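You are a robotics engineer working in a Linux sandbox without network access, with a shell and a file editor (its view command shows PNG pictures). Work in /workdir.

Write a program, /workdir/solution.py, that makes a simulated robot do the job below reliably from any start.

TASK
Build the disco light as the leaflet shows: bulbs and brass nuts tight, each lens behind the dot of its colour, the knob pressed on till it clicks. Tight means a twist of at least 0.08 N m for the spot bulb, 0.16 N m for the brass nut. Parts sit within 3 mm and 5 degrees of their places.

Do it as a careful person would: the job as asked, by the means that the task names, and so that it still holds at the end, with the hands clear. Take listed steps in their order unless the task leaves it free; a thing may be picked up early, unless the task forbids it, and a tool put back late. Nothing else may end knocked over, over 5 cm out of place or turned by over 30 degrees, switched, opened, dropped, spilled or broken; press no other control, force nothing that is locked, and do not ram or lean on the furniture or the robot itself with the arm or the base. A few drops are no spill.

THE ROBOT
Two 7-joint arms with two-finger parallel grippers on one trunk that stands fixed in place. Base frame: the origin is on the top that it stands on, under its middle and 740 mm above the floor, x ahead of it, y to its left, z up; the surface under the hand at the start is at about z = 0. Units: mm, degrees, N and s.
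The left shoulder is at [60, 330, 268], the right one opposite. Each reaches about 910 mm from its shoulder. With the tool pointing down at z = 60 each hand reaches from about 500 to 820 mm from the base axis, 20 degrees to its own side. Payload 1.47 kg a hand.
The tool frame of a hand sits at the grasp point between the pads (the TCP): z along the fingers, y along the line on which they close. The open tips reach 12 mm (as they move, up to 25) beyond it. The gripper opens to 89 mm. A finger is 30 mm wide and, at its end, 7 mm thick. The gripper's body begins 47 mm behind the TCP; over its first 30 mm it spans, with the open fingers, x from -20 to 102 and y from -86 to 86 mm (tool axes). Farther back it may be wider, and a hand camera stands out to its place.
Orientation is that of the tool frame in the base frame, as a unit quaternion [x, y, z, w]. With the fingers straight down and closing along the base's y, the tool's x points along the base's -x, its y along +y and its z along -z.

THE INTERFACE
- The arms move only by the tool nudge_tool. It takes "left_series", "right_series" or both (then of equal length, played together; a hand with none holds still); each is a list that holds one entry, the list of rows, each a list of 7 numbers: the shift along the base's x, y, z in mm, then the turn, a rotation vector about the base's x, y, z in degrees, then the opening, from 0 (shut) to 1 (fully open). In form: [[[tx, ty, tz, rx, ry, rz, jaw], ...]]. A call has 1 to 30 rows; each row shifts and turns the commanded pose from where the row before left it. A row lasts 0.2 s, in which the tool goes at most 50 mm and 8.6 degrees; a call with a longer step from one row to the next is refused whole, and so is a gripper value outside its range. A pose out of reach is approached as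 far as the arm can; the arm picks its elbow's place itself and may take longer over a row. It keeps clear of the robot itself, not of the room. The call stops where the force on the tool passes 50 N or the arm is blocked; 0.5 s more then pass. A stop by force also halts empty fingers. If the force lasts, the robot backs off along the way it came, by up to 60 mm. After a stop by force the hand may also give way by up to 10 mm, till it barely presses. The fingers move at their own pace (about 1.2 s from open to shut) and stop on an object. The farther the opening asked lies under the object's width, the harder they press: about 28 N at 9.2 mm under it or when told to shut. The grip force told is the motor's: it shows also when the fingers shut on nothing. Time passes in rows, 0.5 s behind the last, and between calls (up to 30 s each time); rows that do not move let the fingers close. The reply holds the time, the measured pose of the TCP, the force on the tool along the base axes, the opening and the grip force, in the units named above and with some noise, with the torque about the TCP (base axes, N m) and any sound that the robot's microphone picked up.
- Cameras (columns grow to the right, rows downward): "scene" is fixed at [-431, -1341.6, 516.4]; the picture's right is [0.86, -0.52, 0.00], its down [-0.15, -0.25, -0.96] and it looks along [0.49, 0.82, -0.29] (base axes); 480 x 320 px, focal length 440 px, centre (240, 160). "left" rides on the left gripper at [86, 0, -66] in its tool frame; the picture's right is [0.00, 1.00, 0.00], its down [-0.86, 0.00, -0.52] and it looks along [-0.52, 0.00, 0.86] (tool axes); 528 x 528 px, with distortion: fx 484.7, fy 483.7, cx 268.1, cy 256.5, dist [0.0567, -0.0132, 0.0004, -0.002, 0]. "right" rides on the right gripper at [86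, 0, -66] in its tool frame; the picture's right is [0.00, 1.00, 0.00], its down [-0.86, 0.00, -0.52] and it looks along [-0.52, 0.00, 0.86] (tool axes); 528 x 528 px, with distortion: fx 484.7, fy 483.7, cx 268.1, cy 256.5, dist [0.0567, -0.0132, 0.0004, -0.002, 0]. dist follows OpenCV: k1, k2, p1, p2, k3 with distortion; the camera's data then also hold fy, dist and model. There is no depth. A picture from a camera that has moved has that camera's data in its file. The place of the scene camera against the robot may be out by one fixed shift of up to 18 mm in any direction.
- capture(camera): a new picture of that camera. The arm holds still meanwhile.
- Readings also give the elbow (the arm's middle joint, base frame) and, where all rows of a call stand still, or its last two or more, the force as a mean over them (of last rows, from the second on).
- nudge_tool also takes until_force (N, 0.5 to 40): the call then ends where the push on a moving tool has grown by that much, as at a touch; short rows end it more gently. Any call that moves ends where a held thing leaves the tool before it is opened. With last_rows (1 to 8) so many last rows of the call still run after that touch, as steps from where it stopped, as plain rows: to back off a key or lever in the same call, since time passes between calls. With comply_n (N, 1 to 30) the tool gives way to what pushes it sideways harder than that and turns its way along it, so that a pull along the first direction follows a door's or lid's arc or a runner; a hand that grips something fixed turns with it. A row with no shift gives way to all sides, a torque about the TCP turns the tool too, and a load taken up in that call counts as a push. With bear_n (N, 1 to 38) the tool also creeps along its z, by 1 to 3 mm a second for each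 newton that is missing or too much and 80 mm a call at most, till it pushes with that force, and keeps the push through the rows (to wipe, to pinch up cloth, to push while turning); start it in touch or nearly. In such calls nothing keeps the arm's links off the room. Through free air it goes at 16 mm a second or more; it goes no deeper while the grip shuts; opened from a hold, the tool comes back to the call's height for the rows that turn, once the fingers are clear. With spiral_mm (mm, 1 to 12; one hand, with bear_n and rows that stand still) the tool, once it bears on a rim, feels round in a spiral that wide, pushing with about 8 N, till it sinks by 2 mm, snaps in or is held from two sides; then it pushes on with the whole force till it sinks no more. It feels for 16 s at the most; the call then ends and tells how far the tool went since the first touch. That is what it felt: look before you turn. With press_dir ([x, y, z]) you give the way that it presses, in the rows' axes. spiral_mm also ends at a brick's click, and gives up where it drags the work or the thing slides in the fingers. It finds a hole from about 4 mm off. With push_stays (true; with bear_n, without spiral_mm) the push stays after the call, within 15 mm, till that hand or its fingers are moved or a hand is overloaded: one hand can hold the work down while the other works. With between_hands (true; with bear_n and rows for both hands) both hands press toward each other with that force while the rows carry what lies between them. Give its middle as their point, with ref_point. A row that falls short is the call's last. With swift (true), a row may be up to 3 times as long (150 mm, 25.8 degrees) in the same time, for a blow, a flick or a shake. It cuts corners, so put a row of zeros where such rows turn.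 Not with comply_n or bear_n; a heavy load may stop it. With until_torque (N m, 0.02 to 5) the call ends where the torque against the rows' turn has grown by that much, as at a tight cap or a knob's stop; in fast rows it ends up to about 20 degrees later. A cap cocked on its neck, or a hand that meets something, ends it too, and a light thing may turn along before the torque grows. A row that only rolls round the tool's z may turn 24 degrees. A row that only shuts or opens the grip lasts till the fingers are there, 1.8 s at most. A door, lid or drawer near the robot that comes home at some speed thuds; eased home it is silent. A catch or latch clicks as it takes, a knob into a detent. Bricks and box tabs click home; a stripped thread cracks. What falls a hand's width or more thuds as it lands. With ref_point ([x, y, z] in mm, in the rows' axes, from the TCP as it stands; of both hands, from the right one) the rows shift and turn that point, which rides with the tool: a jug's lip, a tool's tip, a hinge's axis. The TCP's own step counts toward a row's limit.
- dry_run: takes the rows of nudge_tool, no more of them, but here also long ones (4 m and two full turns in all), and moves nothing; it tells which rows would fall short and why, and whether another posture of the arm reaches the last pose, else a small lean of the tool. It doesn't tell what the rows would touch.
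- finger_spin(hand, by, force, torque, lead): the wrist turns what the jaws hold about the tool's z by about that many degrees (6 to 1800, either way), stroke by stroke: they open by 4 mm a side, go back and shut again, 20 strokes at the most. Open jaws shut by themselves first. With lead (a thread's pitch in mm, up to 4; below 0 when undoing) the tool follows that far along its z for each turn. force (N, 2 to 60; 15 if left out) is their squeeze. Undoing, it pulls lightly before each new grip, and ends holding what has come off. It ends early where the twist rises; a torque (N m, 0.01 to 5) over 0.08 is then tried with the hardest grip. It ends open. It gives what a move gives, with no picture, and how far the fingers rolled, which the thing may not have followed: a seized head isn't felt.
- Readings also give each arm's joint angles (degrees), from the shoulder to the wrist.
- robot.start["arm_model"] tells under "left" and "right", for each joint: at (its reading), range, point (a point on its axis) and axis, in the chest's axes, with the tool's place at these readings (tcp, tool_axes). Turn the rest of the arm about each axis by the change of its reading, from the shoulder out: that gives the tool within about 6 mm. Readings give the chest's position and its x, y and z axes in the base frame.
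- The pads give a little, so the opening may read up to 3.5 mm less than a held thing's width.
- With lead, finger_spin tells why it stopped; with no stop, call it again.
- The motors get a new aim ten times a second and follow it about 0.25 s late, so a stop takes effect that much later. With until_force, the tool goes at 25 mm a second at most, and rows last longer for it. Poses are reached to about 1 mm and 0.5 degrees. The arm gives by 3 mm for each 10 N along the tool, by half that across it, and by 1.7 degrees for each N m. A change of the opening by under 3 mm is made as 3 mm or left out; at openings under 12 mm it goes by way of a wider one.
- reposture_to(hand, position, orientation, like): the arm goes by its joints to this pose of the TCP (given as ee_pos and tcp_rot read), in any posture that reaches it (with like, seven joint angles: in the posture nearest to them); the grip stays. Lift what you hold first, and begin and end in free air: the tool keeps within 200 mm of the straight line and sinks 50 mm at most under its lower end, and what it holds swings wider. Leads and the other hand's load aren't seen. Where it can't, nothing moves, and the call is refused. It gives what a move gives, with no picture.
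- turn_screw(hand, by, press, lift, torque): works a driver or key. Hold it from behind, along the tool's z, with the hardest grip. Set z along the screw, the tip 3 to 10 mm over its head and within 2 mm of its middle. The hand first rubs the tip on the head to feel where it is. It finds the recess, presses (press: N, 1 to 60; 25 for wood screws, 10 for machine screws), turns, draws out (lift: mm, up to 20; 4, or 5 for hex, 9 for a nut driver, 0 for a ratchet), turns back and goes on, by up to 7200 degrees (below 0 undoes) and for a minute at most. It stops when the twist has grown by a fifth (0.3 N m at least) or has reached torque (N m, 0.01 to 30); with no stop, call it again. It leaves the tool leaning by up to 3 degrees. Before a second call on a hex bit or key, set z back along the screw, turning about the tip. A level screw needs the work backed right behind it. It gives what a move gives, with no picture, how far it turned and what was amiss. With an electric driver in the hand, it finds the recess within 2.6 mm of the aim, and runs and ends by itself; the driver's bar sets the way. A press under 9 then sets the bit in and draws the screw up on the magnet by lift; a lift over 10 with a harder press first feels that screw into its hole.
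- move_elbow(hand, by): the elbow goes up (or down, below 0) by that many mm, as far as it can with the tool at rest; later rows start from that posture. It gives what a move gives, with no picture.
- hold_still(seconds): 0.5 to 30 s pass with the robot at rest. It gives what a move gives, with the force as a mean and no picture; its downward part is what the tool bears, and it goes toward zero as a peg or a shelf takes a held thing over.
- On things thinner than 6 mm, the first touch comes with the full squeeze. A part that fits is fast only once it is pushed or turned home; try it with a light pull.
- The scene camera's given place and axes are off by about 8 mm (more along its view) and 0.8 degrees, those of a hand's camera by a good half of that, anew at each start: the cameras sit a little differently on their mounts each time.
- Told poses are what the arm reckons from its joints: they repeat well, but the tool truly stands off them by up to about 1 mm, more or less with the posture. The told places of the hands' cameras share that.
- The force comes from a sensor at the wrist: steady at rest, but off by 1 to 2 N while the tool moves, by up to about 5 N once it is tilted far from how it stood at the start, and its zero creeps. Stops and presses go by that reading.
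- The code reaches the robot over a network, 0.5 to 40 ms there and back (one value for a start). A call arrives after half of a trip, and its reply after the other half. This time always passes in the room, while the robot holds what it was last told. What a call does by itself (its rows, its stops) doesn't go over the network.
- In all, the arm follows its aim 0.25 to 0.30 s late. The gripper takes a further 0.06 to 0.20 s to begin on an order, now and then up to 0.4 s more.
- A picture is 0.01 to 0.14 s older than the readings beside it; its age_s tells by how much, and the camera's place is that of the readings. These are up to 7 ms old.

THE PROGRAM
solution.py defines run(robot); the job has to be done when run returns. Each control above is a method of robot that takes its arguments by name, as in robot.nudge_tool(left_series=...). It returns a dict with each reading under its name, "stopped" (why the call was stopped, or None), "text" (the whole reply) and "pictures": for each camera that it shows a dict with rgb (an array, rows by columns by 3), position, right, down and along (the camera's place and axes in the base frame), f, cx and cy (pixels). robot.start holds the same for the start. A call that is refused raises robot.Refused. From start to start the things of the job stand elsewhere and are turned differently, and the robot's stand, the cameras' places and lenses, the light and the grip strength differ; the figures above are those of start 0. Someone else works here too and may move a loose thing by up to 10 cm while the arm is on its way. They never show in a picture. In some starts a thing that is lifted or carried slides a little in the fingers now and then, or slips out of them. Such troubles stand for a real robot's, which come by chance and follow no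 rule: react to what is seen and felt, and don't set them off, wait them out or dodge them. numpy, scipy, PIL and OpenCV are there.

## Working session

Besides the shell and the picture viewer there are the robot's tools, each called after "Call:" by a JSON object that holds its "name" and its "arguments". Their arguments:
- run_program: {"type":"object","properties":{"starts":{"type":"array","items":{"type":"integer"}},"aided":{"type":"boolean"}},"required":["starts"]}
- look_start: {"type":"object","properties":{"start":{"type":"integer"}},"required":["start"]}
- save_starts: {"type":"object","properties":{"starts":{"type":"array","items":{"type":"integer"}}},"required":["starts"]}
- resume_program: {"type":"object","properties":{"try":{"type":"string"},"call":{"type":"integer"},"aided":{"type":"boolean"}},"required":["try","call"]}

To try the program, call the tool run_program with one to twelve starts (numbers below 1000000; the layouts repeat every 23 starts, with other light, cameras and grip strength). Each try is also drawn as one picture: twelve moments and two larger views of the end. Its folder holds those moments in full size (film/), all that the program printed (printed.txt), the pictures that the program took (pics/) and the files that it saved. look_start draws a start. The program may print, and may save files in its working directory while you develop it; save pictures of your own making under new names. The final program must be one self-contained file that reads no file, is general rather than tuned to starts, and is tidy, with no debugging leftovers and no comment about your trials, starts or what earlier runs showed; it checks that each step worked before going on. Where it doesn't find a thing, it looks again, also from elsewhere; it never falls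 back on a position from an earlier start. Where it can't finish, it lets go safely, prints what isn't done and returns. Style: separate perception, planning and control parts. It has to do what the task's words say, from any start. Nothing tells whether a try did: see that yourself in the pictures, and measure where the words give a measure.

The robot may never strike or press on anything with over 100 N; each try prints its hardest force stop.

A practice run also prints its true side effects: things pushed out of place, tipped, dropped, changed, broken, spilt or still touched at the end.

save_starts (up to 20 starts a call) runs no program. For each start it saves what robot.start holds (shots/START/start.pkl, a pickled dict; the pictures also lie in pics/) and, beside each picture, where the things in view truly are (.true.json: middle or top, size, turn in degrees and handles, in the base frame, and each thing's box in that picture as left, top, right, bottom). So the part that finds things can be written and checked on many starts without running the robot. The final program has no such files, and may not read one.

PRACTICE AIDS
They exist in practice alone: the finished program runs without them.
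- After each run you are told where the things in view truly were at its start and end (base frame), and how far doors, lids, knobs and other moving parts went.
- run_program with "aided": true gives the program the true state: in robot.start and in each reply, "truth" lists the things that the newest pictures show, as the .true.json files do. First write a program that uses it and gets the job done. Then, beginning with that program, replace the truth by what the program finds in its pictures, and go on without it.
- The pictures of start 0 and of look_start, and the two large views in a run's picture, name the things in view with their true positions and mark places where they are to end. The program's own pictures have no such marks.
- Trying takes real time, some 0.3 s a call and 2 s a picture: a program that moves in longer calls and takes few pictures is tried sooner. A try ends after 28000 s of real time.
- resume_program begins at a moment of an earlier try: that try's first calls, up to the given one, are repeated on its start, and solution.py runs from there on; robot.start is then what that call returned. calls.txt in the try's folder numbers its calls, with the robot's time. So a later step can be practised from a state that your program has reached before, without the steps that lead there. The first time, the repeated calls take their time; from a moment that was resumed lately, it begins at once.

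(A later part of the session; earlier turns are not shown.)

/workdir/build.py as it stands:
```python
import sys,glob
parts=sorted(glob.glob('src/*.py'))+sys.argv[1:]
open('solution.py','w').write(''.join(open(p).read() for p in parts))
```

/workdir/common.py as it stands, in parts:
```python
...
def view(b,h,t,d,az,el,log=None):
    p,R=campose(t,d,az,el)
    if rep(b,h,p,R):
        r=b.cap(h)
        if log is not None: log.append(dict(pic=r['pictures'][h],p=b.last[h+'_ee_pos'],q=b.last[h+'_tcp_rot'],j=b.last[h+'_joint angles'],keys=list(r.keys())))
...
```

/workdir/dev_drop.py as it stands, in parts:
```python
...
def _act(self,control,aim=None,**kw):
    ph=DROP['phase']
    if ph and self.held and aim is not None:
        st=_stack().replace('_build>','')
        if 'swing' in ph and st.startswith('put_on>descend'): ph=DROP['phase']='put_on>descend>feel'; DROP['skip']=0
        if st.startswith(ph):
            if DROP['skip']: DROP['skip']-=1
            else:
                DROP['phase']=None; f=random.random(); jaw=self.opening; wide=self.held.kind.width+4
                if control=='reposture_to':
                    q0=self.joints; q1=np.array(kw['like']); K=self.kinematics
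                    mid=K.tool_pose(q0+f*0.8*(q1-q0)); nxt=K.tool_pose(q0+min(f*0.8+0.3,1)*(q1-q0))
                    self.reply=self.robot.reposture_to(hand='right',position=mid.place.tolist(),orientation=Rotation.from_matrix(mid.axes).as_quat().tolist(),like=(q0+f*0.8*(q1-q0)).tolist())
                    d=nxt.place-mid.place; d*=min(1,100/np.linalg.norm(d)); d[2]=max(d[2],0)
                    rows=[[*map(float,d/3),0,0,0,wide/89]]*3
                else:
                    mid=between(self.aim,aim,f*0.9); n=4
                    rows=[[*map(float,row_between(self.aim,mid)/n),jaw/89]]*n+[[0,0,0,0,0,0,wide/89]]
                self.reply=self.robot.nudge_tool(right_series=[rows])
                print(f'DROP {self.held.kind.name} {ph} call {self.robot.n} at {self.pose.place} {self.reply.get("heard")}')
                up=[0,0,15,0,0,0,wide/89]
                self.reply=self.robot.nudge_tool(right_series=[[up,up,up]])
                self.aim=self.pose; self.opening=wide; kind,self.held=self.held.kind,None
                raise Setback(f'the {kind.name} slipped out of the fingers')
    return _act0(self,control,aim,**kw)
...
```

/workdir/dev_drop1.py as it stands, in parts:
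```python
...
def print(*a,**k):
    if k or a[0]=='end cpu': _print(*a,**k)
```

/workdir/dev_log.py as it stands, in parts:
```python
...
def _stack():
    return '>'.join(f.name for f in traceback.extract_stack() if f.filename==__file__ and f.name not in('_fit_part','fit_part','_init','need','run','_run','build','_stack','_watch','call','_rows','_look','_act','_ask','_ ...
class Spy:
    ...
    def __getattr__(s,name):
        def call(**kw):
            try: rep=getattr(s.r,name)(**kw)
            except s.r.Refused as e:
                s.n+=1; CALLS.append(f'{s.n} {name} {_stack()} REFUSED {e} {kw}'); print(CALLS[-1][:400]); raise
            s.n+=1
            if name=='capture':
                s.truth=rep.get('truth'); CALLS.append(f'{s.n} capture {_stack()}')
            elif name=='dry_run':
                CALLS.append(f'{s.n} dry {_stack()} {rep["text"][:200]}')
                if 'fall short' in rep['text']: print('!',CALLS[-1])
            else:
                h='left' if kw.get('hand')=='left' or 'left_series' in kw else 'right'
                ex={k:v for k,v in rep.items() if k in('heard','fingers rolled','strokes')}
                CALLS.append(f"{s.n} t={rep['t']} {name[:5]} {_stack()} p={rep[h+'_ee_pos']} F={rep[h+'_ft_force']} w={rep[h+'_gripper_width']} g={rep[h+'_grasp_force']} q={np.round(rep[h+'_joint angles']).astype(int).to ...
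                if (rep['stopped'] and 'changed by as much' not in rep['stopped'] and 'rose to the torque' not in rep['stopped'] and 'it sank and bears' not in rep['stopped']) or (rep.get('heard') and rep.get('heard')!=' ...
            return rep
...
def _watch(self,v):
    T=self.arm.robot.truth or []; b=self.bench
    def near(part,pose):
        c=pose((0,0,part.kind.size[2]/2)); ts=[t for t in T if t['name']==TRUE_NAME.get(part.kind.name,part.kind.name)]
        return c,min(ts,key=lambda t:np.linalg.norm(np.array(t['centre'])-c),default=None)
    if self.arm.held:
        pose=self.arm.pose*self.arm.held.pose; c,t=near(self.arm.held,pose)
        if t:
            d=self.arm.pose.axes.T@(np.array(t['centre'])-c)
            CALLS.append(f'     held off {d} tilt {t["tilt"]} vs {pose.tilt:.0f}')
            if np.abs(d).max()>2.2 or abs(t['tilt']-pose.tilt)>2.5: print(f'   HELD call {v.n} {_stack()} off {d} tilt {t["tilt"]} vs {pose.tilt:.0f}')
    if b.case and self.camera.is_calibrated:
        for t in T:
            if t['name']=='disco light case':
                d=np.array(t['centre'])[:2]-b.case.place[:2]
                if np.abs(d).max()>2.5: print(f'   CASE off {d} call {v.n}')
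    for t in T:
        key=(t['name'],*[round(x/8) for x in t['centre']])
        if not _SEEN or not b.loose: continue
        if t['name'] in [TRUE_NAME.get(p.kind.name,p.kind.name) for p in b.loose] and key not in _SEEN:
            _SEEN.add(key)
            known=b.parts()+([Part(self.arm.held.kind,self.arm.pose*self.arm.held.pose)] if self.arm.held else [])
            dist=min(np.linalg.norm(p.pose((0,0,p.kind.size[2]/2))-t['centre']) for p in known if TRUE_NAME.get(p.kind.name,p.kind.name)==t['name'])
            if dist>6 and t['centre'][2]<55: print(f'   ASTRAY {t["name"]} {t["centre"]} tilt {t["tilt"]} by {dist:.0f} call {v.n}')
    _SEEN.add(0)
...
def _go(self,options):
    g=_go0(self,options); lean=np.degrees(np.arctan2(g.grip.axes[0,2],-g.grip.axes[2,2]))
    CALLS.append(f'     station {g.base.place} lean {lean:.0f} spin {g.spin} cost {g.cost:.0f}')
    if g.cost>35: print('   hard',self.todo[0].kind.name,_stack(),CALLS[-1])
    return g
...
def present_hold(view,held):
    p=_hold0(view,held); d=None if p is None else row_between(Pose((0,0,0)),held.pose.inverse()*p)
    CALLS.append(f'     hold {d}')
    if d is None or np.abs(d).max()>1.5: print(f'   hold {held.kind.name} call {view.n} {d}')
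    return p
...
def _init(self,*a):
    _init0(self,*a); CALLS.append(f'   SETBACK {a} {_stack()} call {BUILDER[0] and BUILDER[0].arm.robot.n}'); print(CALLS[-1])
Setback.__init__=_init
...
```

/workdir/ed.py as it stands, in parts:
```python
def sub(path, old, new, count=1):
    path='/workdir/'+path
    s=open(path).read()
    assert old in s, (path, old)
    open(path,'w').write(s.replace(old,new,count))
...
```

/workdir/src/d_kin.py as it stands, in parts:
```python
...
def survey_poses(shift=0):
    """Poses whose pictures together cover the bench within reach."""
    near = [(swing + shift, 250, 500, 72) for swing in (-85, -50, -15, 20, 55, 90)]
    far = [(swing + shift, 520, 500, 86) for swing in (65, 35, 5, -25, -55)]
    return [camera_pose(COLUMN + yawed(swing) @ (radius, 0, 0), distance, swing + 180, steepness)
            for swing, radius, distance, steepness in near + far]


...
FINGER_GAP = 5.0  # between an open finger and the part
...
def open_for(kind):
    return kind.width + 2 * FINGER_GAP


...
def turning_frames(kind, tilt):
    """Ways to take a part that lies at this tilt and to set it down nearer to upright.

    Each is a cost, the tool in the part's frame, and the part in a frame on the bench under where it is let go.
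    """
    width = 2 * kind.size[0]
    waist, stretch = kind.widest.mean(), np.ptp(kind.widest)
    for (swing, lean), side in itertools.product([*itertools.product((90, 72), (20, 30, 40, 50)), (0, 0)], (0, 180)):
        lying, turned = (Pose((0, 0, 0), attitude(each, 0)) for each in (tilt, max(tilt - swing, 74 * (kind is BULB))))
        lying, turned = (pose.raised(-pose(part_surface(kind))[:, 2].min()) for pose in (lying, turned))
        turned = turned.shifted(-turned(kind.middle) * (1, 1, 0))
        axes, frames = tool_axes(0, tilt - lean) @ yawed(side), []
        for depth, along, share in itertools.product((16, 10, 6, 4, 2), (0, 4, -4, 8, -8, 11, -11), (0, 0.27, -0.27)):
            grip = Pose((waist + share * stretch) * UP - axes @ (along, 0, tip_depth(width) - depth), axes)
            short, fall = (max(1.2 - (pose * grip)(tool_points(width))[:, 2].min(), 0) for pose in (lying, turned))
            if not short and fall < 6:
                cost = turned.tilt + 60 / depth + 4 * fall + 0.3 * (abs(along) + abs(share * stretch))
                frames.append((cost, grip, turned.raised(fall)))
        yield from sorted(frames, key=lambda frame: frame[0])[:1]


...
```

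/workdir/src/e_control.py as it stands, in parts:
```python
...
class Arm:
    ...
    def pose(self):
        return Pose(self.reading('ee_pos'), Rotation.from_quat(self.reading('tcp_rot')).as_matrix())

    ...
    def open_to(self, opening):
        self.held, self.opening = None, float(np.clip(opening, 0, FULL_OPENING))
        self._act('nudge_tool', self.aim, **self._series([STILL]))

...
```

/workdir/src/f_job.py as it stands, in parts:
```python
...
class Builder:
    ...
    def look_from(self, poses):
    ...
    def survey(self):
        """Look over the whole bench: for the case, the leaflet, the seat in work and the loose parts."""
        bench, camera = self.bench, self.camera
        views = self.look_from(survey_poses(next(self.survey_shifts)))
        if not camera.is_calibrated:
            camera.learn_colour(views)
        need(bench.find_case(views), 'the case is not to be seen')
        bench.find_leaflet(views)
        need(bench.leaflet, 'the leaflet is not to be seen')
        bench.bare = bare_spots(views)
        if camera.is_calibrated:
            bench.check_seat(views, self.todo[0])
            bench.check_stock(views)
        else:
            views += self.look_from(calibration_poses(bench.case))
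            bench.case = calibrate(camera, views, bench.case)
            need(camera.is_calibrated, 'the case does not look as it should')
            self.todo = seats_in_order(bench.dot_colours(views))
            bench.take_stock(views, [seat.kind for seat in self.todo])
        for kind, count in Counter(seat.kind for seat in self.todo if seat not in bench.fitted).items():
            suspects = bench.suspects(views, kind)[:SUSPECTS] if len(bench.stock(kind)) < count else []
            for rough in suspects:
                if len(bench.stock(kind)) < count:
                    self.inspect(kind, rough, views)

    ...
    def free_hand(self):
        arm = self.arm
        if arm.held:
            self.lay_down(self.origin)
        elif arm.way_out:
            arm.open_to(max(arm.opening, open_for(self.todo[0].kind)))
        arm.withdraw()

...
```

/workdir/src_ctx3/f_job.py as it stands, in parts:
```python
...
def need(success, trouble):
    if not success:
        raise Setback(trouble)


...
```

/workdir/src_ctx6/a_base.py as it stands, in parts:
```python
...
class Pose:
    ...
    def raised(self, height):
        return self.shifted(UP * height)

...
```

```bash
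cd /workdir && cat > e1.py <<'E'
from ed import *
f='src/f_job.py'
sub(f,'''        elif arm.way_out:
            arm.open_to(max(arm.opening, open_for(self.todo[0].kind)))
''','''        elif arm.width > arm.opening + 2:
            arm.open_to(arm.width + 2 * FINGER_GAP)
''')
sub(f,"views = self.look_from(survey_poses(next(self.survey_shifts)))","views = need(self.look_from(survey_poses(next(self.survey_shifts))), 'the hand cannot get about')")
sub('src/d_kin.py','''                cost = turned.tilt + 60 / depth + 4 * fall + 0.3 * (abs(along) + abs(share * stretch))
                frames.append((cost, grip, turned.raised(fall)))''','''                cost = 0.3 * (turned.tilt + abs(along) + abs(share * stretch)) + 60 / depth + 4 * fall
                frames.append((cost + 70 * (not swing), grip, turned.raised(fall)))''')
s=open('dev_log.py').read()
s=s.replace("""if g.cost>35: print('   hard',self.todo[0].kind.name,_stack(),CALLS[-1])""","""if g.cost>110: print('   hard',self.todo[0].kind.name,round(g.cost))""")
s=s.replace("""CALLS.append(f'   SETBACK {a} {_stack()} call {BUILDER[0] and BUILDER[0].arm.robot.n}'); print(CALLS[-1])""","""CALLS.append(f'   SETBACK {a} {_stack()} call {BUILDER[0] and BUILDER[0].arm.robot.n}'); print('SB',a[0][:45],BUILDER[0] and BUILDER[0].arm.robot.n)""")
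s=s.replace("""or (rep.get('heard') and rep.get('heard')!='snap'): print('!',CALLS[-1])""","""or (rep.get('heard') and rep.get('heard') not in('snap','thud')):
                    if 'left the tool' not in (rep['stopped'] or ''): print('!',s.n,_stack()[-30:],(rep['stopped'] or '').replace('(right hand)','')[:90],rep.get('heard') or '')""")
s=s.replace("print(CALLS[-1][:400]); raise","raise")
s=s.replace("abs(t['tilt']-pose.tilt)>2.5: print(f'   HELD call {v.n} {_stack()} off {d} tilt {t[\"tilt\"]} vs {pose.tilt:.0f}')","2.5<abs(t['tilt']-pose.tilt)<177: print(f'   HELD {v.n} off {np.round(d,1)} tilt {t[\"tilt\"]} vs {pose.tilt:.0f}')")
s=s.replace("print(f'   hold {held.kind.name} call {view.n} {d}')","print(f'   hold {held.kind.name} {view.n} {d if d is None else np.round(d[[0,2,4]],1)}')")
open('dev_log.py','w').write(s)
s=open('dev_drop.py').read()
s=s.replace("""print(f'DROP {self.held.kind.name} {ph} call {self.robot.n} at {self.pose.place} {self.reply.get("heard")}')""","""print(f'DROP {self.held.kind.name} {self.robot.n}')""")
open('dev_drop.py','w').write(s)
E
python3 e1.py; cat t6.py
```

```text
exec(open('dev.py').read())
# planning check over all layouts, from the true places
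import json
NAMES=TRUE
def things(s):
    T={}
    for k in (s,s+23):
        for f in glob.glob(f'shots/{k}/pics/*.true.json'):
            for t in json.load(open(f))['things']: T[t['name'],round(t['centre'][0]/10),round(t['centre'][1]/10)]=t
    return list(T.values())
def world(s):
    K=kin(s); b=Bench()
    for t in things(s):
        p=Pose([*t['centre'][:2],0],yawed(t['yaw']))
        if 'case' in t['name']: b.case=p
        elif t['name']=='leaflet': b.leaflet=p*Pose([0,-96,0])
        elif t['name'] in NAMES:
            k=NAMES[t['name']]; b.loose.append(Part(k,Pose(p.place+(0,0,k.pattern.floor),p.axes if k is PLATE else yawed(bearing(COLUMN-p.place)))))
    b.bulb_holes=[p.pose.place for p in b.loose if p.kind is BULB]
    return b,K
def lean_of(st): return np.degrees(np.arctan2(st.grip.axes[0,2],-st.grip.axes[2,2]))
if __name__=='__main__':
  for s in map(int,sys.argv[1:]):
    b,K=world(s); out=[]; t0=time.time(); P=Planner(b,K)
    for seat in seats_in_order(LENS_COLOURS):
        if not any(p.kind is seat.kind for p in b.loose): out.append(seat.kind.name[:4]+':?')
        else:
            g=next(P.for_taking(seat),None)
            if not g: out.append(seat.kind.name[:4]+':NONE'); b.loose.remove([p for p in b.loose if p.kind is seat.kind][0])
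            else:
                b.loose.remove(g.part); pl=P.for_placing(seat,g.grip)[0]
                out.append(f"{seat.kind.name[:3]}:{g.cost:.0f}+{pl.cost:.0f}"+(f"/{lean_of(g):.0f},{g.spin},{g.grip.place[0]:.0f}" if abs(lean_of(g))>1 else '')+(f"@{g.grip.place[0]:.0f}" if seat.kind is PLATE else ''))
        b.fitted[seat]=seat.pose(seat.kind.seated)
        if seat.kind.torque and not P.for_screwing(seat): out[-1]+='!NOSPIN'
        if seat.kind is KNOB:
            o=P.for_pressing(seat); out[-1]+=f'(p{o[0].cost:.0f}/{lean_of(o[0]):.0f})' if o else '!NOPRESS'
        b.fitted[seat]=seat.pose(seat.kind.home)
    print(s,' '.join(out),f'{time.time()-t0:.0f}s',flush=True)
```

```bash
cd /workdir && export OMP_NUM_THREADS=1; (python3 t6.py $(seq 0 11) > v/t6a.txt 2>&1 &); python3 t6.py $(seq 12 22) > v/t6b.txt 2>&1; sleep 8; cat v/t6a.txt v/t6b.txt | sed 's/bul:/b/g; s/bar:/B/g; s/nut:/n/g; s/blu:/L/; s/gre:/L/; s/red:/L/; s/fro:/P/; s/kno:/k/'
```

```text
0 k28+2/27,0,-2(p6/15) b0+0 b1+0 bulb:? B0+1 B0+1 B0+1 L0+7 L0+7 L0+7 P1+9@0 n14+1/10,0,2 n19+1/20,0,2 21s
1 k10+2/10,15,2(p0/0) b0+0 b0+0 b0+0 B0+1 B0+1 B0+1 L0+7 L0+7 L0+7 P1+10@0 n9+1 n32+1/35,0,-5 22s
2 k10+2/10,0,2(p0/0) b0+0 b0+0 b1+0 B0+1 B0+1 B0+1 L0+7 L0+7 L0+7 P1+9@0 n9+1 n27+1/35,345,-5 22s
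3 k10+2/10,0,2(p0/0) b0+0 b0+0 b0+0 B0+1 B0+1 B0+1 L0+7 L19+8/35,315,-5 L0+7 P2+10@0 n15+1/10,0,2 n23+1/27,0,-2 27s
4 k14+2/20,0,2(p6/15) b0+0 b0+0 bulb:? B0+1 B0+1 B0+1 L0+7 L0+7 L0+7 P1+10@0 n14+1/10,0,2 n14+1/10,0,2 23s
5 k14+2/10,0,2(p0/0) b0+0 b0+0 b0+0 B0+1 B0+1 B0+1 L0+7 L15+8/27,345,-1 L0+7 P2+10@0 n9+1 n14+1/10,0,2 25s
6 k20+2/27,330,-2(p6/15) b0+0 b0+0 b0+0 B0+1 B0+1 B0+1 L0+7 L0+7 L0+7 P1+10@0 n14+1/10,0,2 n23+1/27,0,-2 25s
7 k6+2(p0/0) b4+0/10,45,2 b8+0/20,45,2 b8+0/20,0,2 B0+1 B0+1 B0+1 L0+7 L0+7 L0+7 P29+8/-15,0,-58@-58 n9+1 n9+1 42s
8 k17+2/27,0,-2(p6/15) b0+0 b0+0 b0+0 B0+1 B0+1 B0+1 L0+7 L0+7 L0+7 P1+10@0 n9+1 n19+1/20,0,2 26s
9 k10+2/10,0,2(p6/15) b0+0 b0+0 b0+0 B0+1 B0+1 B0+1 L0+7 L0+7 L0+7 P1+9@0 n9+1 n23+1/27,0,-2 19s
10 k102+2/25,0,-6(p0/0) b0+0 b0+0 b4+0/10,0,2 B0+1 B0+1 B0+1 L0+7 L0+7 L0+7 P1+9@0 n9+1 n19+1/20,0,2 25s
12 k6+2(p0/0) b6+0/10,60,2 b8+0/20,60,2 b17+0/20,315,2 B0+1 B0+1 B0+1 L0+7 L0+7 L0+7 P7+10@0 n9+1 n9+1 32s
13 k14+2/20,0,2(p0/0) b8+0/20,45,2 b11+0/27,60,-1 b8+0/20,0,2 B0+1 B0+1 B0+1 L0+7 L0+7 L0+7 P7+9@0 n9+1 n9+1 28s
14 k11+2/10,300,2(p6/15) b0+0 b0+0 b0+0 B0+1 B0+1 B0+1 L0+7 L17+8/27,330,-1 L0+7 P1+9@0 n9+1 n19+1/20,0,2 25s
15 k51+2/35,345,-11(p6/15) b0+0 b0+0 b0+0 B0+1 B0+1 B0+1 L0+7 L0+7 L0+7 P1+10@0 n14+1/10,0,2 n14+1/10,0,2 25s
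16 k14+2/20,0,2(p12/15) b4+0/10,0,2 b0+0 b0+0 B4+1/10,0,2 B0+1 B1+1 L0+7 L0+7 L0+7 P1+8@0 n17+1/10,0,2 n20+1/20,0,2 26s
17 k150+2/25,0,-6(p6/15) b0+0 b0+0 b0+0 B0+1 B0+1 B0+1 L0+7 L0+7 L0+7 P1+10@0 n14+1/10,0,2 n23+1/27,0,-2 26s
18 k42+2/20,330,2(p6/15) b0+0 bulb:? bulb:? B0+1 B0+1 B0+1 L0+7 L0+7 L0+7 P1+10@0 n9+1 n14+1/10,0,2 19s
19 k59+2/20,0,2(p6/15) b0+0 b0+0 bulb:? B0+1 B0+1 B0+1 L0+7 L1+7 L0+7 P1+9@0 n9+1 n23+1/27,0,-2 22s
20 k26+2/35,0,-5(p6/15) b0+0 b0+0 b0+0 B0+1 B0+1 B0+1 L0+7 L0+7 L0+7 P1+9@0 n9+1 n14+1/10,0,2 23s
21 k89+2/25,0,-6(p0/0) b0+0 b0+0 bulb:? B0+1 B0+1 B0+1 L0+7 L8+7/20,0,2 L0+7 P1+9@0 n14+1/10,0,2 n26+1/27,0,-2 23s
22 k37+2/27,0,-2(p12/30) b4+0/10,0,2 b0+0 b2+0 B4+1/10,0,2 B0+1 B0+1 L4+6/10,0,2 L0+7 L0+7 P1+8@0 n19+1/20,0,2 n19+1/20,0,2 27s
```

```bash
cd /workdir && cat v/t6a.txt | tail -1 | cut -c1-200; python3 build.py dev_log.py && python3 -c "import solution" && cp -r src src_ctx7
```

```text
10 kno:102+2/25,0,-6(p0/0) bul:0+0 bul:0+0 bul:4+0/10,0,2 bar:0+1 bar:0+1 bar:0+1 blu:0+7 gre:0+7 red:0+7 fro:1+9@0 nut:9+1 nut:19+1/20,0,2 25s
```

Call:
{"name": "run_program", "arguments": {"starts": [99,102,103,104,105,107,109,110,111,112,113,114], "aided": false}}

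```text
start 99: the program ran to its end; ended at 1342 s after 524 calls; force stops 0; side effects: none; picture: runs/033_start99/film.png
truly, at the start (base frame, mm): disco light case middle [303.0, -187.0, 73.0], turned -55.0 degrees; lamp barrel middle [520.0, -282.0, 38.0], turned 15.0 degrees; red lens middle [598.0, -427.0, 14.0], turned 15.0 degrees; lamp barrel middle [608.0, -315.0, 38.0], turned 24.0 degrees; green lens middle [450.0, -345.0, 14.0], turned 51.0 degrees; lamp barrel middle [695.0, -385.0, 38.0], turned 40.0 degrees; blue lens middle [423.0, -435.0, 14.0], turned 26.0 degrees; front plate middle [62.0, 84.0, 16.0], turned -47.0 degrees; spot bulb middle [103.0, -199.0, 38.0], turned 62.0 degrees; brass nut middle [285.0, -431.0, 8.0], turned 32.0 degrees; brass nut middle [521.0, -492.0, 8.0], turned 48.0 degrees; speed knob middle [377.0, -389.0, 10.0], turned 9.0 degrees; leaflet middle [506.0, -23.0, 133.0], turned -48.0 degrees
truly, at the end (base frame, mm): disco light case middle [303.0, -187.0, 73.0], turned -55.0 degrees; lamp barrel middle [362.0, -236.0, 88.0], turned 15.0 degrees; red lens middle [276.0, -113.0, 132.0], turned 61.0 degrees; lamp barrel middle [276.0, -114.0, 88.0], turned 103.0 degrees; green lens middle [320.0, -175.0, 132.0], turned 89.0 degrees; lamp barrel middle [320.0, -175.0, 88.0], turned 36.0 degrees; blue lens middle [363.0, -236.0, 132.0], turned 61.0 degrees; front plate middle [319.0, -175.0, 131.0], turned 125.0 degrees; brass nut middle [397.0, -285.0, 141.0], turned -1.0 degrees; brass nut middle [241.0, -65.0, 141.0], turned -11.0 degrees; speed knob middle [290.0, -242.0, 62.0], turned 41.0 degrees; filter packet middle [205.0, 460.0, 15.0], turned -40.0 degrees
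   hold bulb 149 None
! 509 screw_down>screw it turns too hard, or the strokes slip, at about 0.22 N m 
end cpu 181 pictures 96

start 102: the program ran to its end; ended at 1286 s after 519 calls; force stops 0; side effects: none; picture: runs/033_start102/film.png
truly, at the start (base frame, mm): disco light case middle [334.0, -255.0, 73.0], turned -99.0 degrees; lamp barrel middle [352.0, -470.0, 38.0], turned 4.0 degrees; red lens middle [191.0, -531.0, 14.0], turned 24.0 degrees; lamp barrel middle [375.0, -560.0, 38.0], turned -4.0 degrees; green lens middle [275.0, -465.0, 14.0], turned 0.0 degrees; lamp barrel middle [404.0, -665.0, 38.0], turned -2.0 degrees; blue lens middle [291.0, -543.0, 14.0], turned 1.0 degrees; front plate middle [300.0, 109.0, 16.0], turned -99.0 degrees; spot bulb middle [141.0, -11.0, 38.0], turned 6.0 degrees; brass nut middle [103.0, -491.0, 8.0], turned 28.0 degrees; brass nut middle [206.0, -599.0, 8.0], turned 39.0 degrees; speed knob middle [156.0, -338.0, 10.0], turned 27.0 degrees; plate rest middle [300.0, 109.0, 7.0], turned -99.0 degrees; bulb block middle [148.0, -71.0, 13.0], turned -84.0 degrees; leaflet middle [560.0, -292.0, 133.0], turned -94.0 degrees
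truly, at the end (base frame, mm): disco light case middle [333.0, -255.0, 73.0], turned -99.0 degrees; lamp barrel middle [365.0, -184.0, 88.0], turned 65.0 degrees; red lens middle [365.0, -184.0, 132.0], turned 116.0 degrees; lamp barrel middle [342.0, -333.0, 88.0], turned 53.0 degrees; green lens middle [353.0, -258.0, 132.0], turned 38.0 degrees; lamp barrel middle [353.0, -258.0, 88.0], turned 78.0 degrees; blue lens middle [341.0, -332.0, 132.0], turned 49.0 degrees; front plate middle [353.0, -257.0, 131.0], turned -99.0 degrees; brass nut middle [374.0, -125.0, 141.0], turned 40.0 degrees; speed knob middle [286.0, -286.0, 62.0], turned 39.0 degrees
   hold knob 59 [-4.   1.1  2. ]
! 504 screw_down>screw it turns too hard, or the strokes slip, at about 0.18 N m 
end cpu 119 pictures 96

start 103: the program ran to its end; ended at 1321 s after 524 calls; force stops 0; side effects: none; picture: runs/033_start103/film.png
truly, at the start (base frame, mm): disco light case middle [308.0, -190.0, 73.0], turned -40.0 degrees; lamp barrel middle [526.0, -282.0, 38.0], turned 44.0 degrees; red lens middle [499.0, -508.0, 14.0], turned 57.0 degrees; lamp barrel middle [577.0, -359.0, 38.0], turned 45.0 degrees; green lens middle [449.0, -341.0, 14.0], turned 51.0 degrees; lamp barrel middle [658.0, -319.0, 38.0], turned 48.0 degrees; blue lens middle [532.0, -429.0, 14.0], turned 50.0 degrees; front plate middle [101.0, 104.0, 16.0], turned -56.0 degrees; spot bulb middle [9.0, -143.0, 38.0], turned 53.0 degrees; spot bulb middle [57.0, -179.0, 38.0], turned 53.0 degrees; spot bulb middle [105.0, -215.0, 38.0], turned 53.0 degrees; brass nut middle [312.0, -472.0, 8.0], turned 37.0 degrees; brass nut middle [414.0, -487.0, 8.0], turned 39.0 degrees; speed knob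 middle [296.0, -397.0, 10.0], turned 54.0 degrees; leaflet middle [558.0, -7.0, 133.0], turned -29.0 degrees; plate rest middle [101.0, 104.0, 7.0], turned -56.0 degrees
truly, at the end (base frame, mm): disco light case middle [308.0, -190.0, 73.0], turned -40.0 degrees; lamp barrel middle [379.0, -223.0, 88.0], turned 58.0 degrees; red lens middle [264.0, -128.0, 132.0], turned 129.0 degrees; lamp barrel middle [321.0, -175.0, 88.0], turned 54.0 degrees; green lens middle [320.0, -176.0, 132.0], turned 103.0 degrees; lamp barrel middle [263.0, -127.0, 88.0], turned 52.0 degrees; blue lens middle [379.0, -223.0, 132.0], turned 82.0 degrees; front plate middle [320.0, -175.0, 131.0], turned -40.0 degrees; brass nut middle [217.0, -89.0, 141.0], turned 4.0 degrees; brass nut middle [425.0, -261.0, 141.0], turned -24.0 degrees; speed knob middle [310.0, -247.0, 62.0], turned 91.0 degrees; filter packet middle [205.0, 460.0, 15.0], turned -40.0 degrees
! 509 screw_down>screw it turns too hard, or the strokes slip, at about 0.20 N m 
end cpu 134 pictures 96

start 104: the program ran to its end; ended at 1411 s after 575 calls; force stops 0; side effects: none; picture: runs/033_start104/film.png
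truly, at the start (base frame, mm): disco light case middle [330.0, -146.0, 73.0], turned -45.0 degrees; lamp barrel middle [544.0, -201.0, 38.0], turned 46.0 degrees; red lens middle [574.0, -516.0, 14.0], turned 18.0 degrees; lamp barrel middle [610.0, -303.0, 38.0], turned 62.0 degrees; green lens middle [302.0, -346.0, 14.0], turned 44.0 degrees; lamp barrel middle [632.0, -422.0, 38.0], turned 36.0 degrees; blue lens middle [348.0, -405.0, 14.0], turned 52.0 degrees; front plate middle [131.0, 121.0, 16.0], turned -40.0 degrees; spot bulb middle [41.0, -131.0, 38.0], turned 60.0 degrees; spot bulb middle [93.0, -161.0, 38.0], turned 60.0 degrees; spot bulb middle [146.0, -191.0, 38.0], turned 60.0 degrees; brass nut middle [372.0, -465.0, 8.0], turned 59.0 degrees; brass nut middle [415.0, -490.0, 8.0], turned 37.0 degrees; speed knob middle [438.0, -375.0, 10.0], turned 78.0 degrees; leaflet middle [653.0, -35.0, 133.0], turned -44.0 degrees
truly, at the end (base frame, mm): disco light case middle [330.0, -146.0, 73.0], turned -45.0 degrees; lamp barrel middle [292.0, -78.0, 88.0], turned 121.0 degrees; red lens middle [292.0, -79.0, 132.0], turned 82.0 degrees; lamp barrel middle [397.0, -185.0, 88.0], turned 74.0 degrees; green lens middle [345.0, -132.0, 132.0], turned 77.0 degrees; lamp barrel middle [345.0, -132.0, 88.0], turned 44.0 degrees; blue lens middle [397.0, -186.0, 132.0], turned 101.0 degrees; front plate middle [345.0, -132.0, 131.0], turned -46.0 degrees; brass nut middle [440.0, -228.0, 141.0], turned 13.0 degrees; brass nut middle [250.0, -36.0, 141.0], turned -8.0 degrees; speed knob middle [327.0, -202.0, 62.0], turned 115.0 degrees; filter packet middle [205.0, 460.0, 15.0], turned -40.0 degrees
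SB the blue lens is not where it was 301
   inspect blue lens [ 272. -417.   14.] 6 views: z 15 tilt 0
! 558 screw_down>screw it turns too hard, or the strokes slip, at about 0.20 N m 
end cpu 197 pictures 115

start 105: the program ran to its end; ended at 1303 s after 503 calls; force stops 0; side effects: none; picture: runs/033_start105/film.png
truly, at the start (base frame, mm): disco light case middle [318.0, -186.0, 73.0], turned -44.0 degrees; lamp barrel middle [543.0, -248.0, 38.0], turned 31.0 degrees; red lens middle [539.0, -531.0, 14.0], turned 53.0 degrees; lamp barrel middle [609.0, -308.0, 38.0], turned 74.0 degrees; green lens middle [305.0, -374.0, 14.0], turned 34.0 degrees; lamp barrel middle [708.0, -335.0, 38.0], turned 83.0 degrees; blue lens middle [478.0, -421.0, 14.0], turned 40.0 degrees; front plate middle [127.0, 112.0, 16.0], turned -40.0 degrees; spot bulb middle [40.0, -158.0, 38.0], turned 59.0 degrees; spot bulb middle [91.0, -189.0, 38.0], turned 59.0 degrees; spot bulb middle [142.0, -220.0, 38.0], turned 59.0 degrees; brass nut middle [361.0, -447.0, 8.0], turned 8.0 degrees; brass nut middle [373.0, -529.0, 8.0], turned 54.0 degrees; speed knob middle [225.0, -359.0, 10.0], turned 8.0 degrees; leaflet middle [529.0, 67.0, 133.0], turned -52.0 degrees; plate rest middle [127.0, 112.0, 7.0], turned -40.0 degrees
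truly, at the end (base frame, mm): disco light case middle [318.0, -186.0, 73.0], turned -44.0 degrees; lamp barrel middle [387.0, -223.0, 88.0], turned 38.0 degrees; red lens middle [278.0, -119.0, 132.0], turned 122.0 degrees; lamp barrel middle [278.0, -120.0, 88.0], turned 73.0 degrees; green lens middle [333.0, -172.0, 132.0], turned 76.0 degrees; lamp barrel middle [332.0, -172.0, 88.0], turned 84.0 degrees; blue lens middle [387.0, -223.0, 132.0], turned 69.0 degrees; front plate middle [332.0, -172.0, 131.0], turned -44.0 degrees; brass nut middle [234.0, -79.0, 141.0], turned -37.0 degrees; brass nut middle [430.0, -265.0, 141.0], turned 6.0 degrees; speed knob middle [316.0, -242.0, 62.0], turned 34.0 degrees; filter packet middle [205.0, 460.0, 15.0], turned -40.0 degrees
   hold bulb 141 None
   hold bulb 144 [ 0.6  0.9 -1.6]
! 488 screw_down>screw it turns too hard, or the strokes slip, at about 0.21 N m 
end cpu 134 pictures 96

start 107: the program ran to its end; ended at 411 s after 211 calls; force stops 0; side effects: none; picture: runs/033_start107/film.png
truly, at the start (base frame, mm): disco light case middle [273.0, -246.0, 73.0], turned -81.0 degrees; lamp barrel middle [407.0, -473.0, 38.0], turned 9.0 degrees; red lens middle [163.0, -574.0, 14.0], turned 36.0 degrees; lamp barrel middle [354.0, -560.0, 38.0], turned 0.0 degrees; green lens middle [287.0, -469.0, 14.0], turned -16.0 degrees; lamp barrel middle [358.0, -672.0, 38.0], turned -21.0 degrees; blue lens middle [281.0, -544.0, 14.0], turned 0.0 degrees; front plate middle [368.0, 126.0, 16.0], turned -94.0 degrees; spot bulb middle [157.0, 105.0, 38.0], turned 32.0 degrees; spot bulb middle [188.0, 54.0, 38.0], turned 32.0 degrees; spot bulb middle [220.0, 4.0, 38.0], turned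 32.0 degrees; brass nut middle [191.0, -507.0, 8.0], turned -7.0 degrees; brass nut middle [90.0, -531.0, 8.0], turned -35.0 degrees; speed knob middle [122.0, -401.0, 10.0], turned -36.0 degrees; bulb block middle [188.0, 54.0, 13.0], turned -58.0 degrees; plate rest middle [368.0, 126.0, 7.0], turned -94.0 degrees
truly, at the end (base frame, mm): disco light case middle [273.0, -246.0, 73.0], turned -81.0 degrees; lamp barrel middle [407.0, -473.0, 38.0], turned 9.0 degrees; red lens middle [163.0, -574.0, 14.0], turned 36.0 degrees; lamp barrel middle [354.0, -560.0, 38.0], turned 0.0 degrees; green lens middle [287.0, -469.0, 14.0], turned -16.0 degrees; lamp barrel middle [358.0, -672.0, 38.0], turned -21.0 degrees; blue lens middle [281.0, -544.0, 14.0], turned 0.0 degrees; front plate middle [368.0, 126.0, 16.0], turned -94.0 degrees; spot bulb middle [157.0, 105.0, 38.0], turned 32.0 degrees; spot bulb middle [188.0, 54.0, 38.0], turned 32.0 degrees; spot bulb middle [220.0, 4.0, 38.0], turned 32.0 degrees; brass nut middle [191.0, -507.0, 8.0], turned -7.0 degrees; brass nut middle [90.0, -531.0, 8.0], turned -35.0 degrees; speed knob middle [45.0, -459.0, 11.0], turned -58.0 degrees
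SB the knob slipped out of the fingers 58
   inspect knob [  44. -460.    9.] 4 views: z 10 tilt 93
SB the hand cannot get there 97
SB the hand cannot get there 128
SB the hand cannot get there 157
SB the hand cannot get there 185
SB the hand cannot get there 210
Stopped: the hand cannot get there
Not done: knob, bulb, bulb, bulb, barrel, barrel, barrel, blue lens, green lens, red lens, front plate, nut, nut
end cpu 200 pictures 80

start 109: the program ran to its end; ended at 1181 s after 500 calls; force stops 0; side effects: none; picture: runs/033_start109/film.png
truly, at the start (base frame, mm): disco light case middle [285.0, -250.0, 73.0], turned -80.0 degrees; lamp barrel middle [394.0, -476.0, 38.0], turned -3.0 degrees; red lens middle [195.0, -595.0, 14.0], turned 19.0 degrees; lamp barrel middle [404.0, -555.0, 38.0], turned 24.0 degrees; green lens middle [275.0, -474.0, 14.0], turned 6.0 degrees; lamp barrel middle [362.0, -675.0, 38.0], turned -7.0 degrees; blue lens middle [320.0, -559.0, 14.0], turned 13.0 degrees; front plate middle [334.0, 99.0, 16.0], turned -96.0 degrees; spot bulb middle [157.0, 96.0, 38.0], turned 9.0 degrees; spot bulb middle [166.0, 37.0, 38.0], turned 9.0 degrees; spot bulb middle [175.0, -22.0, 38.0], turned 9.0 degrees; brass nut middle [114.0, -450.0, 8.0], turned -1.0 degrees; brass nut middle [84.0, -540.0, 8.0], turned -17.0 degrees; speed knob middle [156.0, -326.0, 10.0], turned 12.0 degrees; leaflet middle [580.0, -131.0, 133.0], turned -107.0 degrees; plate rest middle [334.0, 99.0, 7.0], turned -96.0 degrees
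truly, at the end (base frame, mm): disco light case middle [285.0, -250.0, 73.0], turned -80.0 degrees; lamp barrel middle [514.0, -483.0, 26.0], turned -78.0 degrees; red lens middle [195.0, -595.0, 14.0], turned 19.0 degrees; lamp barrel middle [306.0, -247.0, 88.0], turned 158.0 degrees; green lens middle [275.0, -474.0, 14.0], turned 6.0 degrees; lamp barrel middle [318.0, -321.0, 88.0], turned 38.0 degrees; blue lens middle [320.0, -559.0, 14.0], turned 13.0 degrees; front plate middle [334.0, 99.0, 16.0], turned -96.0 degrees; spot bulb middle [305.0, -246.0, 83.0], turned -35.0 degrees; spot bulb middle [292.0, -172.0, 82.0], turned -8.0 degrees; spot bulb middle [318.0, -320.0, 83.0], turned -72.0 degrees; brass nut middle [114.0, -450.0, 8.0], turned -1.0 degrees; brass nut middle [84.0, -540.0, 8.0], turned -17.0 degrees; speed knob middle [251.0, -294.0, 62.0], turned 20.0 degrees
   hard knob 146
SB the barrel is not where it was 222
   inspect barrel [ 450. -496.   38.] 4 views: z 38 tilt 0
SB the barrel slipped out of the fingers 325
   inspect barrel [ 518. -482.   26.] 13 views: z 25 tilt 90
SB the hand cannot get there 366
SB the hand cannot get there 396
SB the hand cannot get there 422
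   inspect front plate [333.  99.  16.] 17 views: z 16 tilt 0
SB the hand cannot get there 466
SB the hand cannot get there 499
Stopped: the hand cannot get there
Not done: barrel, blue lens, green lens, red lens, front plate, nut, nut
end cpu 385 pictures 137

start 110: the program ran to its end; ended at 1480 s after 624 calls; force stops 0; side effects: none; picture: runs/033_start110/film.png
truly, at the start (base frame, mm): disco light case middle [299.0, -255.0, 73.0], turned -87.0 degrees; lamp barrel middle [368.0, -474.0, 38.0], turned 16.0 degrees; red lens middle [334.0, -656.0, 14.0], turned 6.0 degrees; lamp barrel middle [394.0, -554.0, 38.0], turned -7.0 degrees; green lens middle [289.0, -462.0, 14.0], turned 7.0 degrees; lamp barrel middle [487.0, -525.0, 38.0], turned -37.0 degrees; blue lens middle [282.0, -584.0, 14.0], turned -2.0 degrees; front plate middle [304.0, 74.0, 16.0], turned -84.0 degrees; brass nut middle [190.0, -497.0, 8.0], turned -2.0 degrees; brass nut middle [193.0, -581.0, 8.0], turned -27.0 degrees; speed knob middle [194.0, -347.0, 10.0], turned 17.0 degrees; leaflet middle [610.0, -120.0, 133.0], turned -90.0 degrees; plate rest middle [304.0, 74.0, 7.0], turned -84.0 degrees
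truly, at the end (base frame, mm): disco light case middle [299.0, -255.0, 73.0], turned -87.0 degrees; lamp barrel middle [319.0, -253.0, 88.0], turned 89.0 degrees; red lens middle [315.0, -179.0, 132.0], turned 75.0 degrees; lamp barrel middle [315.0, -179.0, 88.0], turned 87.0 degrees; green lens middle [319.0, -253.0, 132.0], turned 86.0 degrees; lamp barrel middle [323.0, -328.0, 88.0], turned -39.0 degrees; blue lens middle [323.0, -328.0, 132.0], turned 50.0 degrees; front plate middle [319.0, -253.0, 131.0], turned -87.0 degrees; brass nut middle [327.0, -388.0, 141.0], turned -1.0 degrees; brass nut middle [311.0, -119.0, 141.0], turned -12.0 degrees; speed knob middle [259.0, -295.0, 62.0], turned 57.0 degrees
   hold knob 60 [-2.8  1.   2.4]
SB the barrel slipped out of the fingers 271
   inspect barrel [ 404. -530.   38.] 6 views: z 38 tilt 0
SB the red lens slipped out of the fingers 402
   inspect red lens [ 335. -656.   14.] 6 views: z 15 tilt 0
   hold red lens 459 [-0. -6.  0.]
! 609 screw_down>screw it turns too hard, or the strokes slip, at about 0.18 N m 
end cpu 231 pictures 136

start 111: the program ran to its end; ended at 1512 s after 635 calls; force stops 0; side effects: none; picture: runs/033_start111/film.png
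truly, at the start (base frame, mm): disco light case middle [283.0, -239.0, 73.0], turned -89.0 degrees; lamp barrel middle [462.0, -432.0, 38.0], turned -19.0 degrees; red lens middle [362.0, -671.0, 14.0], turned 2.0 degrees; lamp barrel middle [363.0, -490.0, 38.0], turned 0.0 degrees; green lens middle [281.0, -441.0, 14.0], turned 7.0 degrees; lamp barrel middle [465.0, -592.0, 38.0], turned -14.0 degrees; blue lens middle [231.0, -581.0, 14.0], turned 15.0 degrees; front plate middle [446.0, 27.0, 16.0], turned -101.0 degrees; spot bulb middle [157.0, 94.0, 38.0], turned 33.0 degrees; spot bulb middle [189.0, 43.0, 38.0], turned 33.0 degrees; brass nut middle [103.0, -443.0, 8.0], turned -6.0 degrees; brass nut middle [162.0, -614.0, 8.0], turned 30.0 degrees; speed knob middle [190.0, -383.0, 10.0], turned -1.0 degrees; plate rest middle [446.0, 27.0, 7.0], turned -101.0 degrees; leaflet middle [626.0, -282.0, 133.0], turned -90.0 degrees; bulb block middle [189.0, 43.0, 13.0], turned -57.0 degrees
truly, at the end (base frame, mm): disco light case middle [283.0, -239.0, 73.0], turned -90.0 degrees; lamp barrel middle [304.0, -314.0, 88.0], turned 18.0 degrees; red lens middle [303.0, -164.0, 132.0], turned 96.0 degrees; lamp barrel middle [302.0, -164.0, 88.0], turned 73.0 degrees; green lens middle [303.0, -239.0, 132.0], turned 52.0 degrees; lamp barrel middle [303.0, -239.0, 88.0], turned 60.0 degrees; blue lens middle [304.0, -314.0, 132.0], turned 77.0 degrees; front plate middle [303.0, -239.0, 131.0], turned -90.0 degrees; brass nut middle [304.0, -374.0, 141.0], turned 31.0 degrees; brass nut middle [302.0, -104.0, 141.0], turned 46.0 degrees; speed knob middle [241.0, -277.0, 62.0], turned 117.0 degrees
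   hold bulb 105 [ 0.  -2.6 -0. ]
   hold bulb 150 [ 0.  -3.2 -0. ]
SB the barrel slipped out of the fingers 234
   inspect barrel [ 462. -428.   38.] 6 views: z 38 tilt 0
SB the green lens is not where it was 387
   inspect green lens [ 195. -459.   14.] 6 views: z 15 tilt 0
! 619 screw_down>screw it turns too hard, or the strokes slip, at about 0.21 N m 
end cpu 246 pictures 135

start 112: the program ran to its end; ended at 1288 s after 519 calls; force stops 0; side effects: none; picture: runs/033_start112/film.png
truly, at the start (base frame, mm): disco light case middle [297.0, -248.0, 73.0], turned -89.0 degrees; lamp barrel middle [409.0, -466.0, 38.0], turned -8.0 degrees; red lens middle [345.0, -639.0, 14.0], turned -22.0 degrees; lamp barrel middle [345.0, -555.0, 38.0], turned -1.0 degrees; green lens middle [329.0, -471.0, 14.0], turned -15.0 degrees; lamp barrel middle [477.0, -573.0, 38.0], turned -37.0 degrees; blue lens middle [255.0, -570.0, 14.0], turned -32.0 degrees; front plate middle [328.0, 80.0, 16.0], turned -89.0 degrees; spot bulb middle [200.0, 114.0, 38.0], turned 9.0 degrees; spot bulb middle [209.0, 55.0, 38.0], turned 9.0 degrees; spot bulb middle [219.0, -4.0, 38.0], turned 9.0 degrees; brass nut middle [200.0, -499.0, 8.0], turned 2.0 degrees; brass nut middle [164.0, -575.0, 8.0], turned -27.0 degrees; leaflet middle [600.0, -159.0, 133.0], turned -95.0 degrees; plate rest middle [328.0, 80.0, 7.0], turned -89.0 degrees; bulb block middle [209.0, 55.0, 13.0], turned -81.0 degrees
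truly, at the end (base frame, mm): disco light case middle [297.0, -248.0, 73.0], turned -89.0 degrees; lamp barrel middle [317.0, -248.0, 88.0], turned 60.0 degrees; red lens middle [315.0, -173.0, 132.0], turned 71.0 degrees; lamp barrel middle [316.0, -173.0, 88.0], turned 83.0 degrees; green lens middle [317.0, -248.0, 132.0], turned 27.0 degrees; lamp barrel middle [318.0, -323.0, 88.0], turned 23.0 degrees; blue lens middle [319.0, -323.0, 132.0], turned 20.0 degrees; front plate middle [317.0, -249.0, 131.0], turned -89.0 degrees; brass nut middle [319.0, -383.0, 141.0], turned -8.0 degrees; brass nut middle [314.0, -113.0, 141.0], turned -11.0 degrees; speed knob middle [255.0, -286.0, 62.0], turned 78.0 degrees
   hold green lens 334 [ 0.  -4.3  0. ]
! 504 screw_down>screw it turns too hard, or the strokes slip, at about 0.20 N m 
end cpu 114 pictures 96

start 113: the program ran to its end; ended at 1387 s after 548 calls; force stops 0; side effects: none; picture: runs/033_start113/film.png
truly, at the start (base frame, mm): disco light case middle [323.0, -243.0, 73.0], turned -89.0 degrees; lamp barrel middle [414.0, -477.0, 38.0], turned -7.0 degrees; red lens middle [319.0, -641.0, 14.0], turned -15.0 degrees; lamp barrel middle [382.0, -558.0, 38.0], turned 0.0 degrees; green lens middle [207.0, -385.0, 14.0], turned -2.0 degrees; lamp barrel middle [477.0, -610.0, 38.0], turned 4.0 degrees; blue lens middle [296.0, -551.0, 14.0], turned -40.0 degrees; front plate middle [354.0, 132.0, 16.0], turned -80.0 degrees; spot bulb middle [196.0, 44.0, 38.0], turned -33.0 degrees; brass nut middle [90.0, -434.0, 8.0], turned -9.0 degrees; brass nut middle [151.0, -539.0, 8.0], turned -16.0 degrees; speed knob middle [157.0, -307.0, 10.0], turned 28.0 degrees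; leaflet middle [582.0, -151.0, 133.0], turned -77.0 degrees; plate rest middle [354.0, 132.0, 7.0], turned -80.0 degrees; bulb block middle [163.0, -6.0, 13.0], turned -123.0 degrees; filter packet middle [670.0, 280.0, 15.0], turned -85.0 degrees
truly, at the end (base frame, mm): disco light case middle [323.0, -243.0, 73.0], turned -89.0 degrees; lamp barrel middle [344.0, -242.0, 88.0], turned 61.0 degrees; red lens middle [343.0, -167.0, 132.0], turned 81.0 degrees; lamp barrel middle [345.0, -318.0, 88.0], turned 66.0 degrees; green lens middle [344.0, -242.0, 132.0], turned 19.0 degrees; lamp barrel middle [342.0, -167.0, 88.0], turned 84.0 degrees; blue lens middle [345.0, -318.0, 132.0], turned 4.0 degrees; front plate middle [343.0, -242.0, 131.0], turned -89.0 degrees; brass nut middle [345.0, -378.0, 141.0], turned 38.0 degrees; brass nut middle [341.0, -108.0, 141.0], turned -49.0 degrees; speed knob middle [282.0, -281.0, 62.0], turned 0.0 degrees
SB the hand met something on its way to the knob 50
   hard knob 139
end cpu 149 pictures 109

start 114: the program ran to its end; ended at 1580 s after 660 calls; force stops 0; side effects: none; picture: runs/033_start114/film.png
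truly, at the start (base frame, mm): disco light case middle [203.0, -202.0, 73.0], turned -87.0 degrees; lamp barrel middle [320.0, -425.0, 38.0], turned -7.0 degrees; red lens middle [191.0, -586.0, 14.0], turned -22.0 degrees; lamp barrel middle [307.0, -510.0, 38.0], turned 4.0 degrees; green lens middle [341.0, -332.0, 14.0], turned 11.0 degrees; lamp barrel middle [392.0, -588.0, 38.0], turned 26.0 degrees; front plate middle [316.0, 169.0, 16.0], turned -104.0 degrees; spot bulb middle [165.0, 142.0, 38.0], turned 6.0 degrees; spot bulb middle [172.0, 82.0, 38.0], turned 6.0 degrees; spot bulb middle [179.0, 22.0, 38.0], turned 6.0 degrees; leaflet middle [542.0, -269.0, 133.0], turned -81.0 degrees; plate rest middle [316.0, 169.0, 7.0], turned -104.0 degrees; bulb block middle [172.0, 82.0, 13.0], turned -84.0 degrees
truly, at the end (base frame, mm): disco light case middle [203.0, -203.0, 73.0], turned -87.0 degrees; lamp barrel middle [220.0, -127.0, 88.0], turned 61.0 degrees; red lens middle [220.0, -126.0, 132.0], turned 89.0 degrees; lamp barrel middle [224.0, -201.0, 88.0], turned 100.0 degrees; green lens middle [224.0, -201.0, 132.0], turned 59.0 degrees; lamp barrel middle [228.0, -276.0, 88.0], turned 109.0 degrees; blue lens middle [228.0, -276.0, 132.0], turned 74.0 degrees; front plate middle [223.0, -201.0, 131.0], turned -87.0 degrees; brass nut middle [216.0, -67.0, 141.0], turned 39.0 degrees; brass nut middle [231.0, -336.0, 141.0], turned 42.0 degrees; speed knob middle [163.0, -242.0, 62.0], turned 67.0 degrees
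SB the barrel is not where it was 255
   inspect barrel [ 280. -573.   38.] 6 views: z 38 tilt 0
SB the barrel slipped out of the fingers 337
   inspect barrel [ 316. -435.   38.] 6 views: z 38 tilt 0
   inspect front plate [319. 169.  16.] 17 views: z 17 tilt 0
   hold nut 548 [-0.  -2.9 -0. ]
end cpu 275 pictures 142
```

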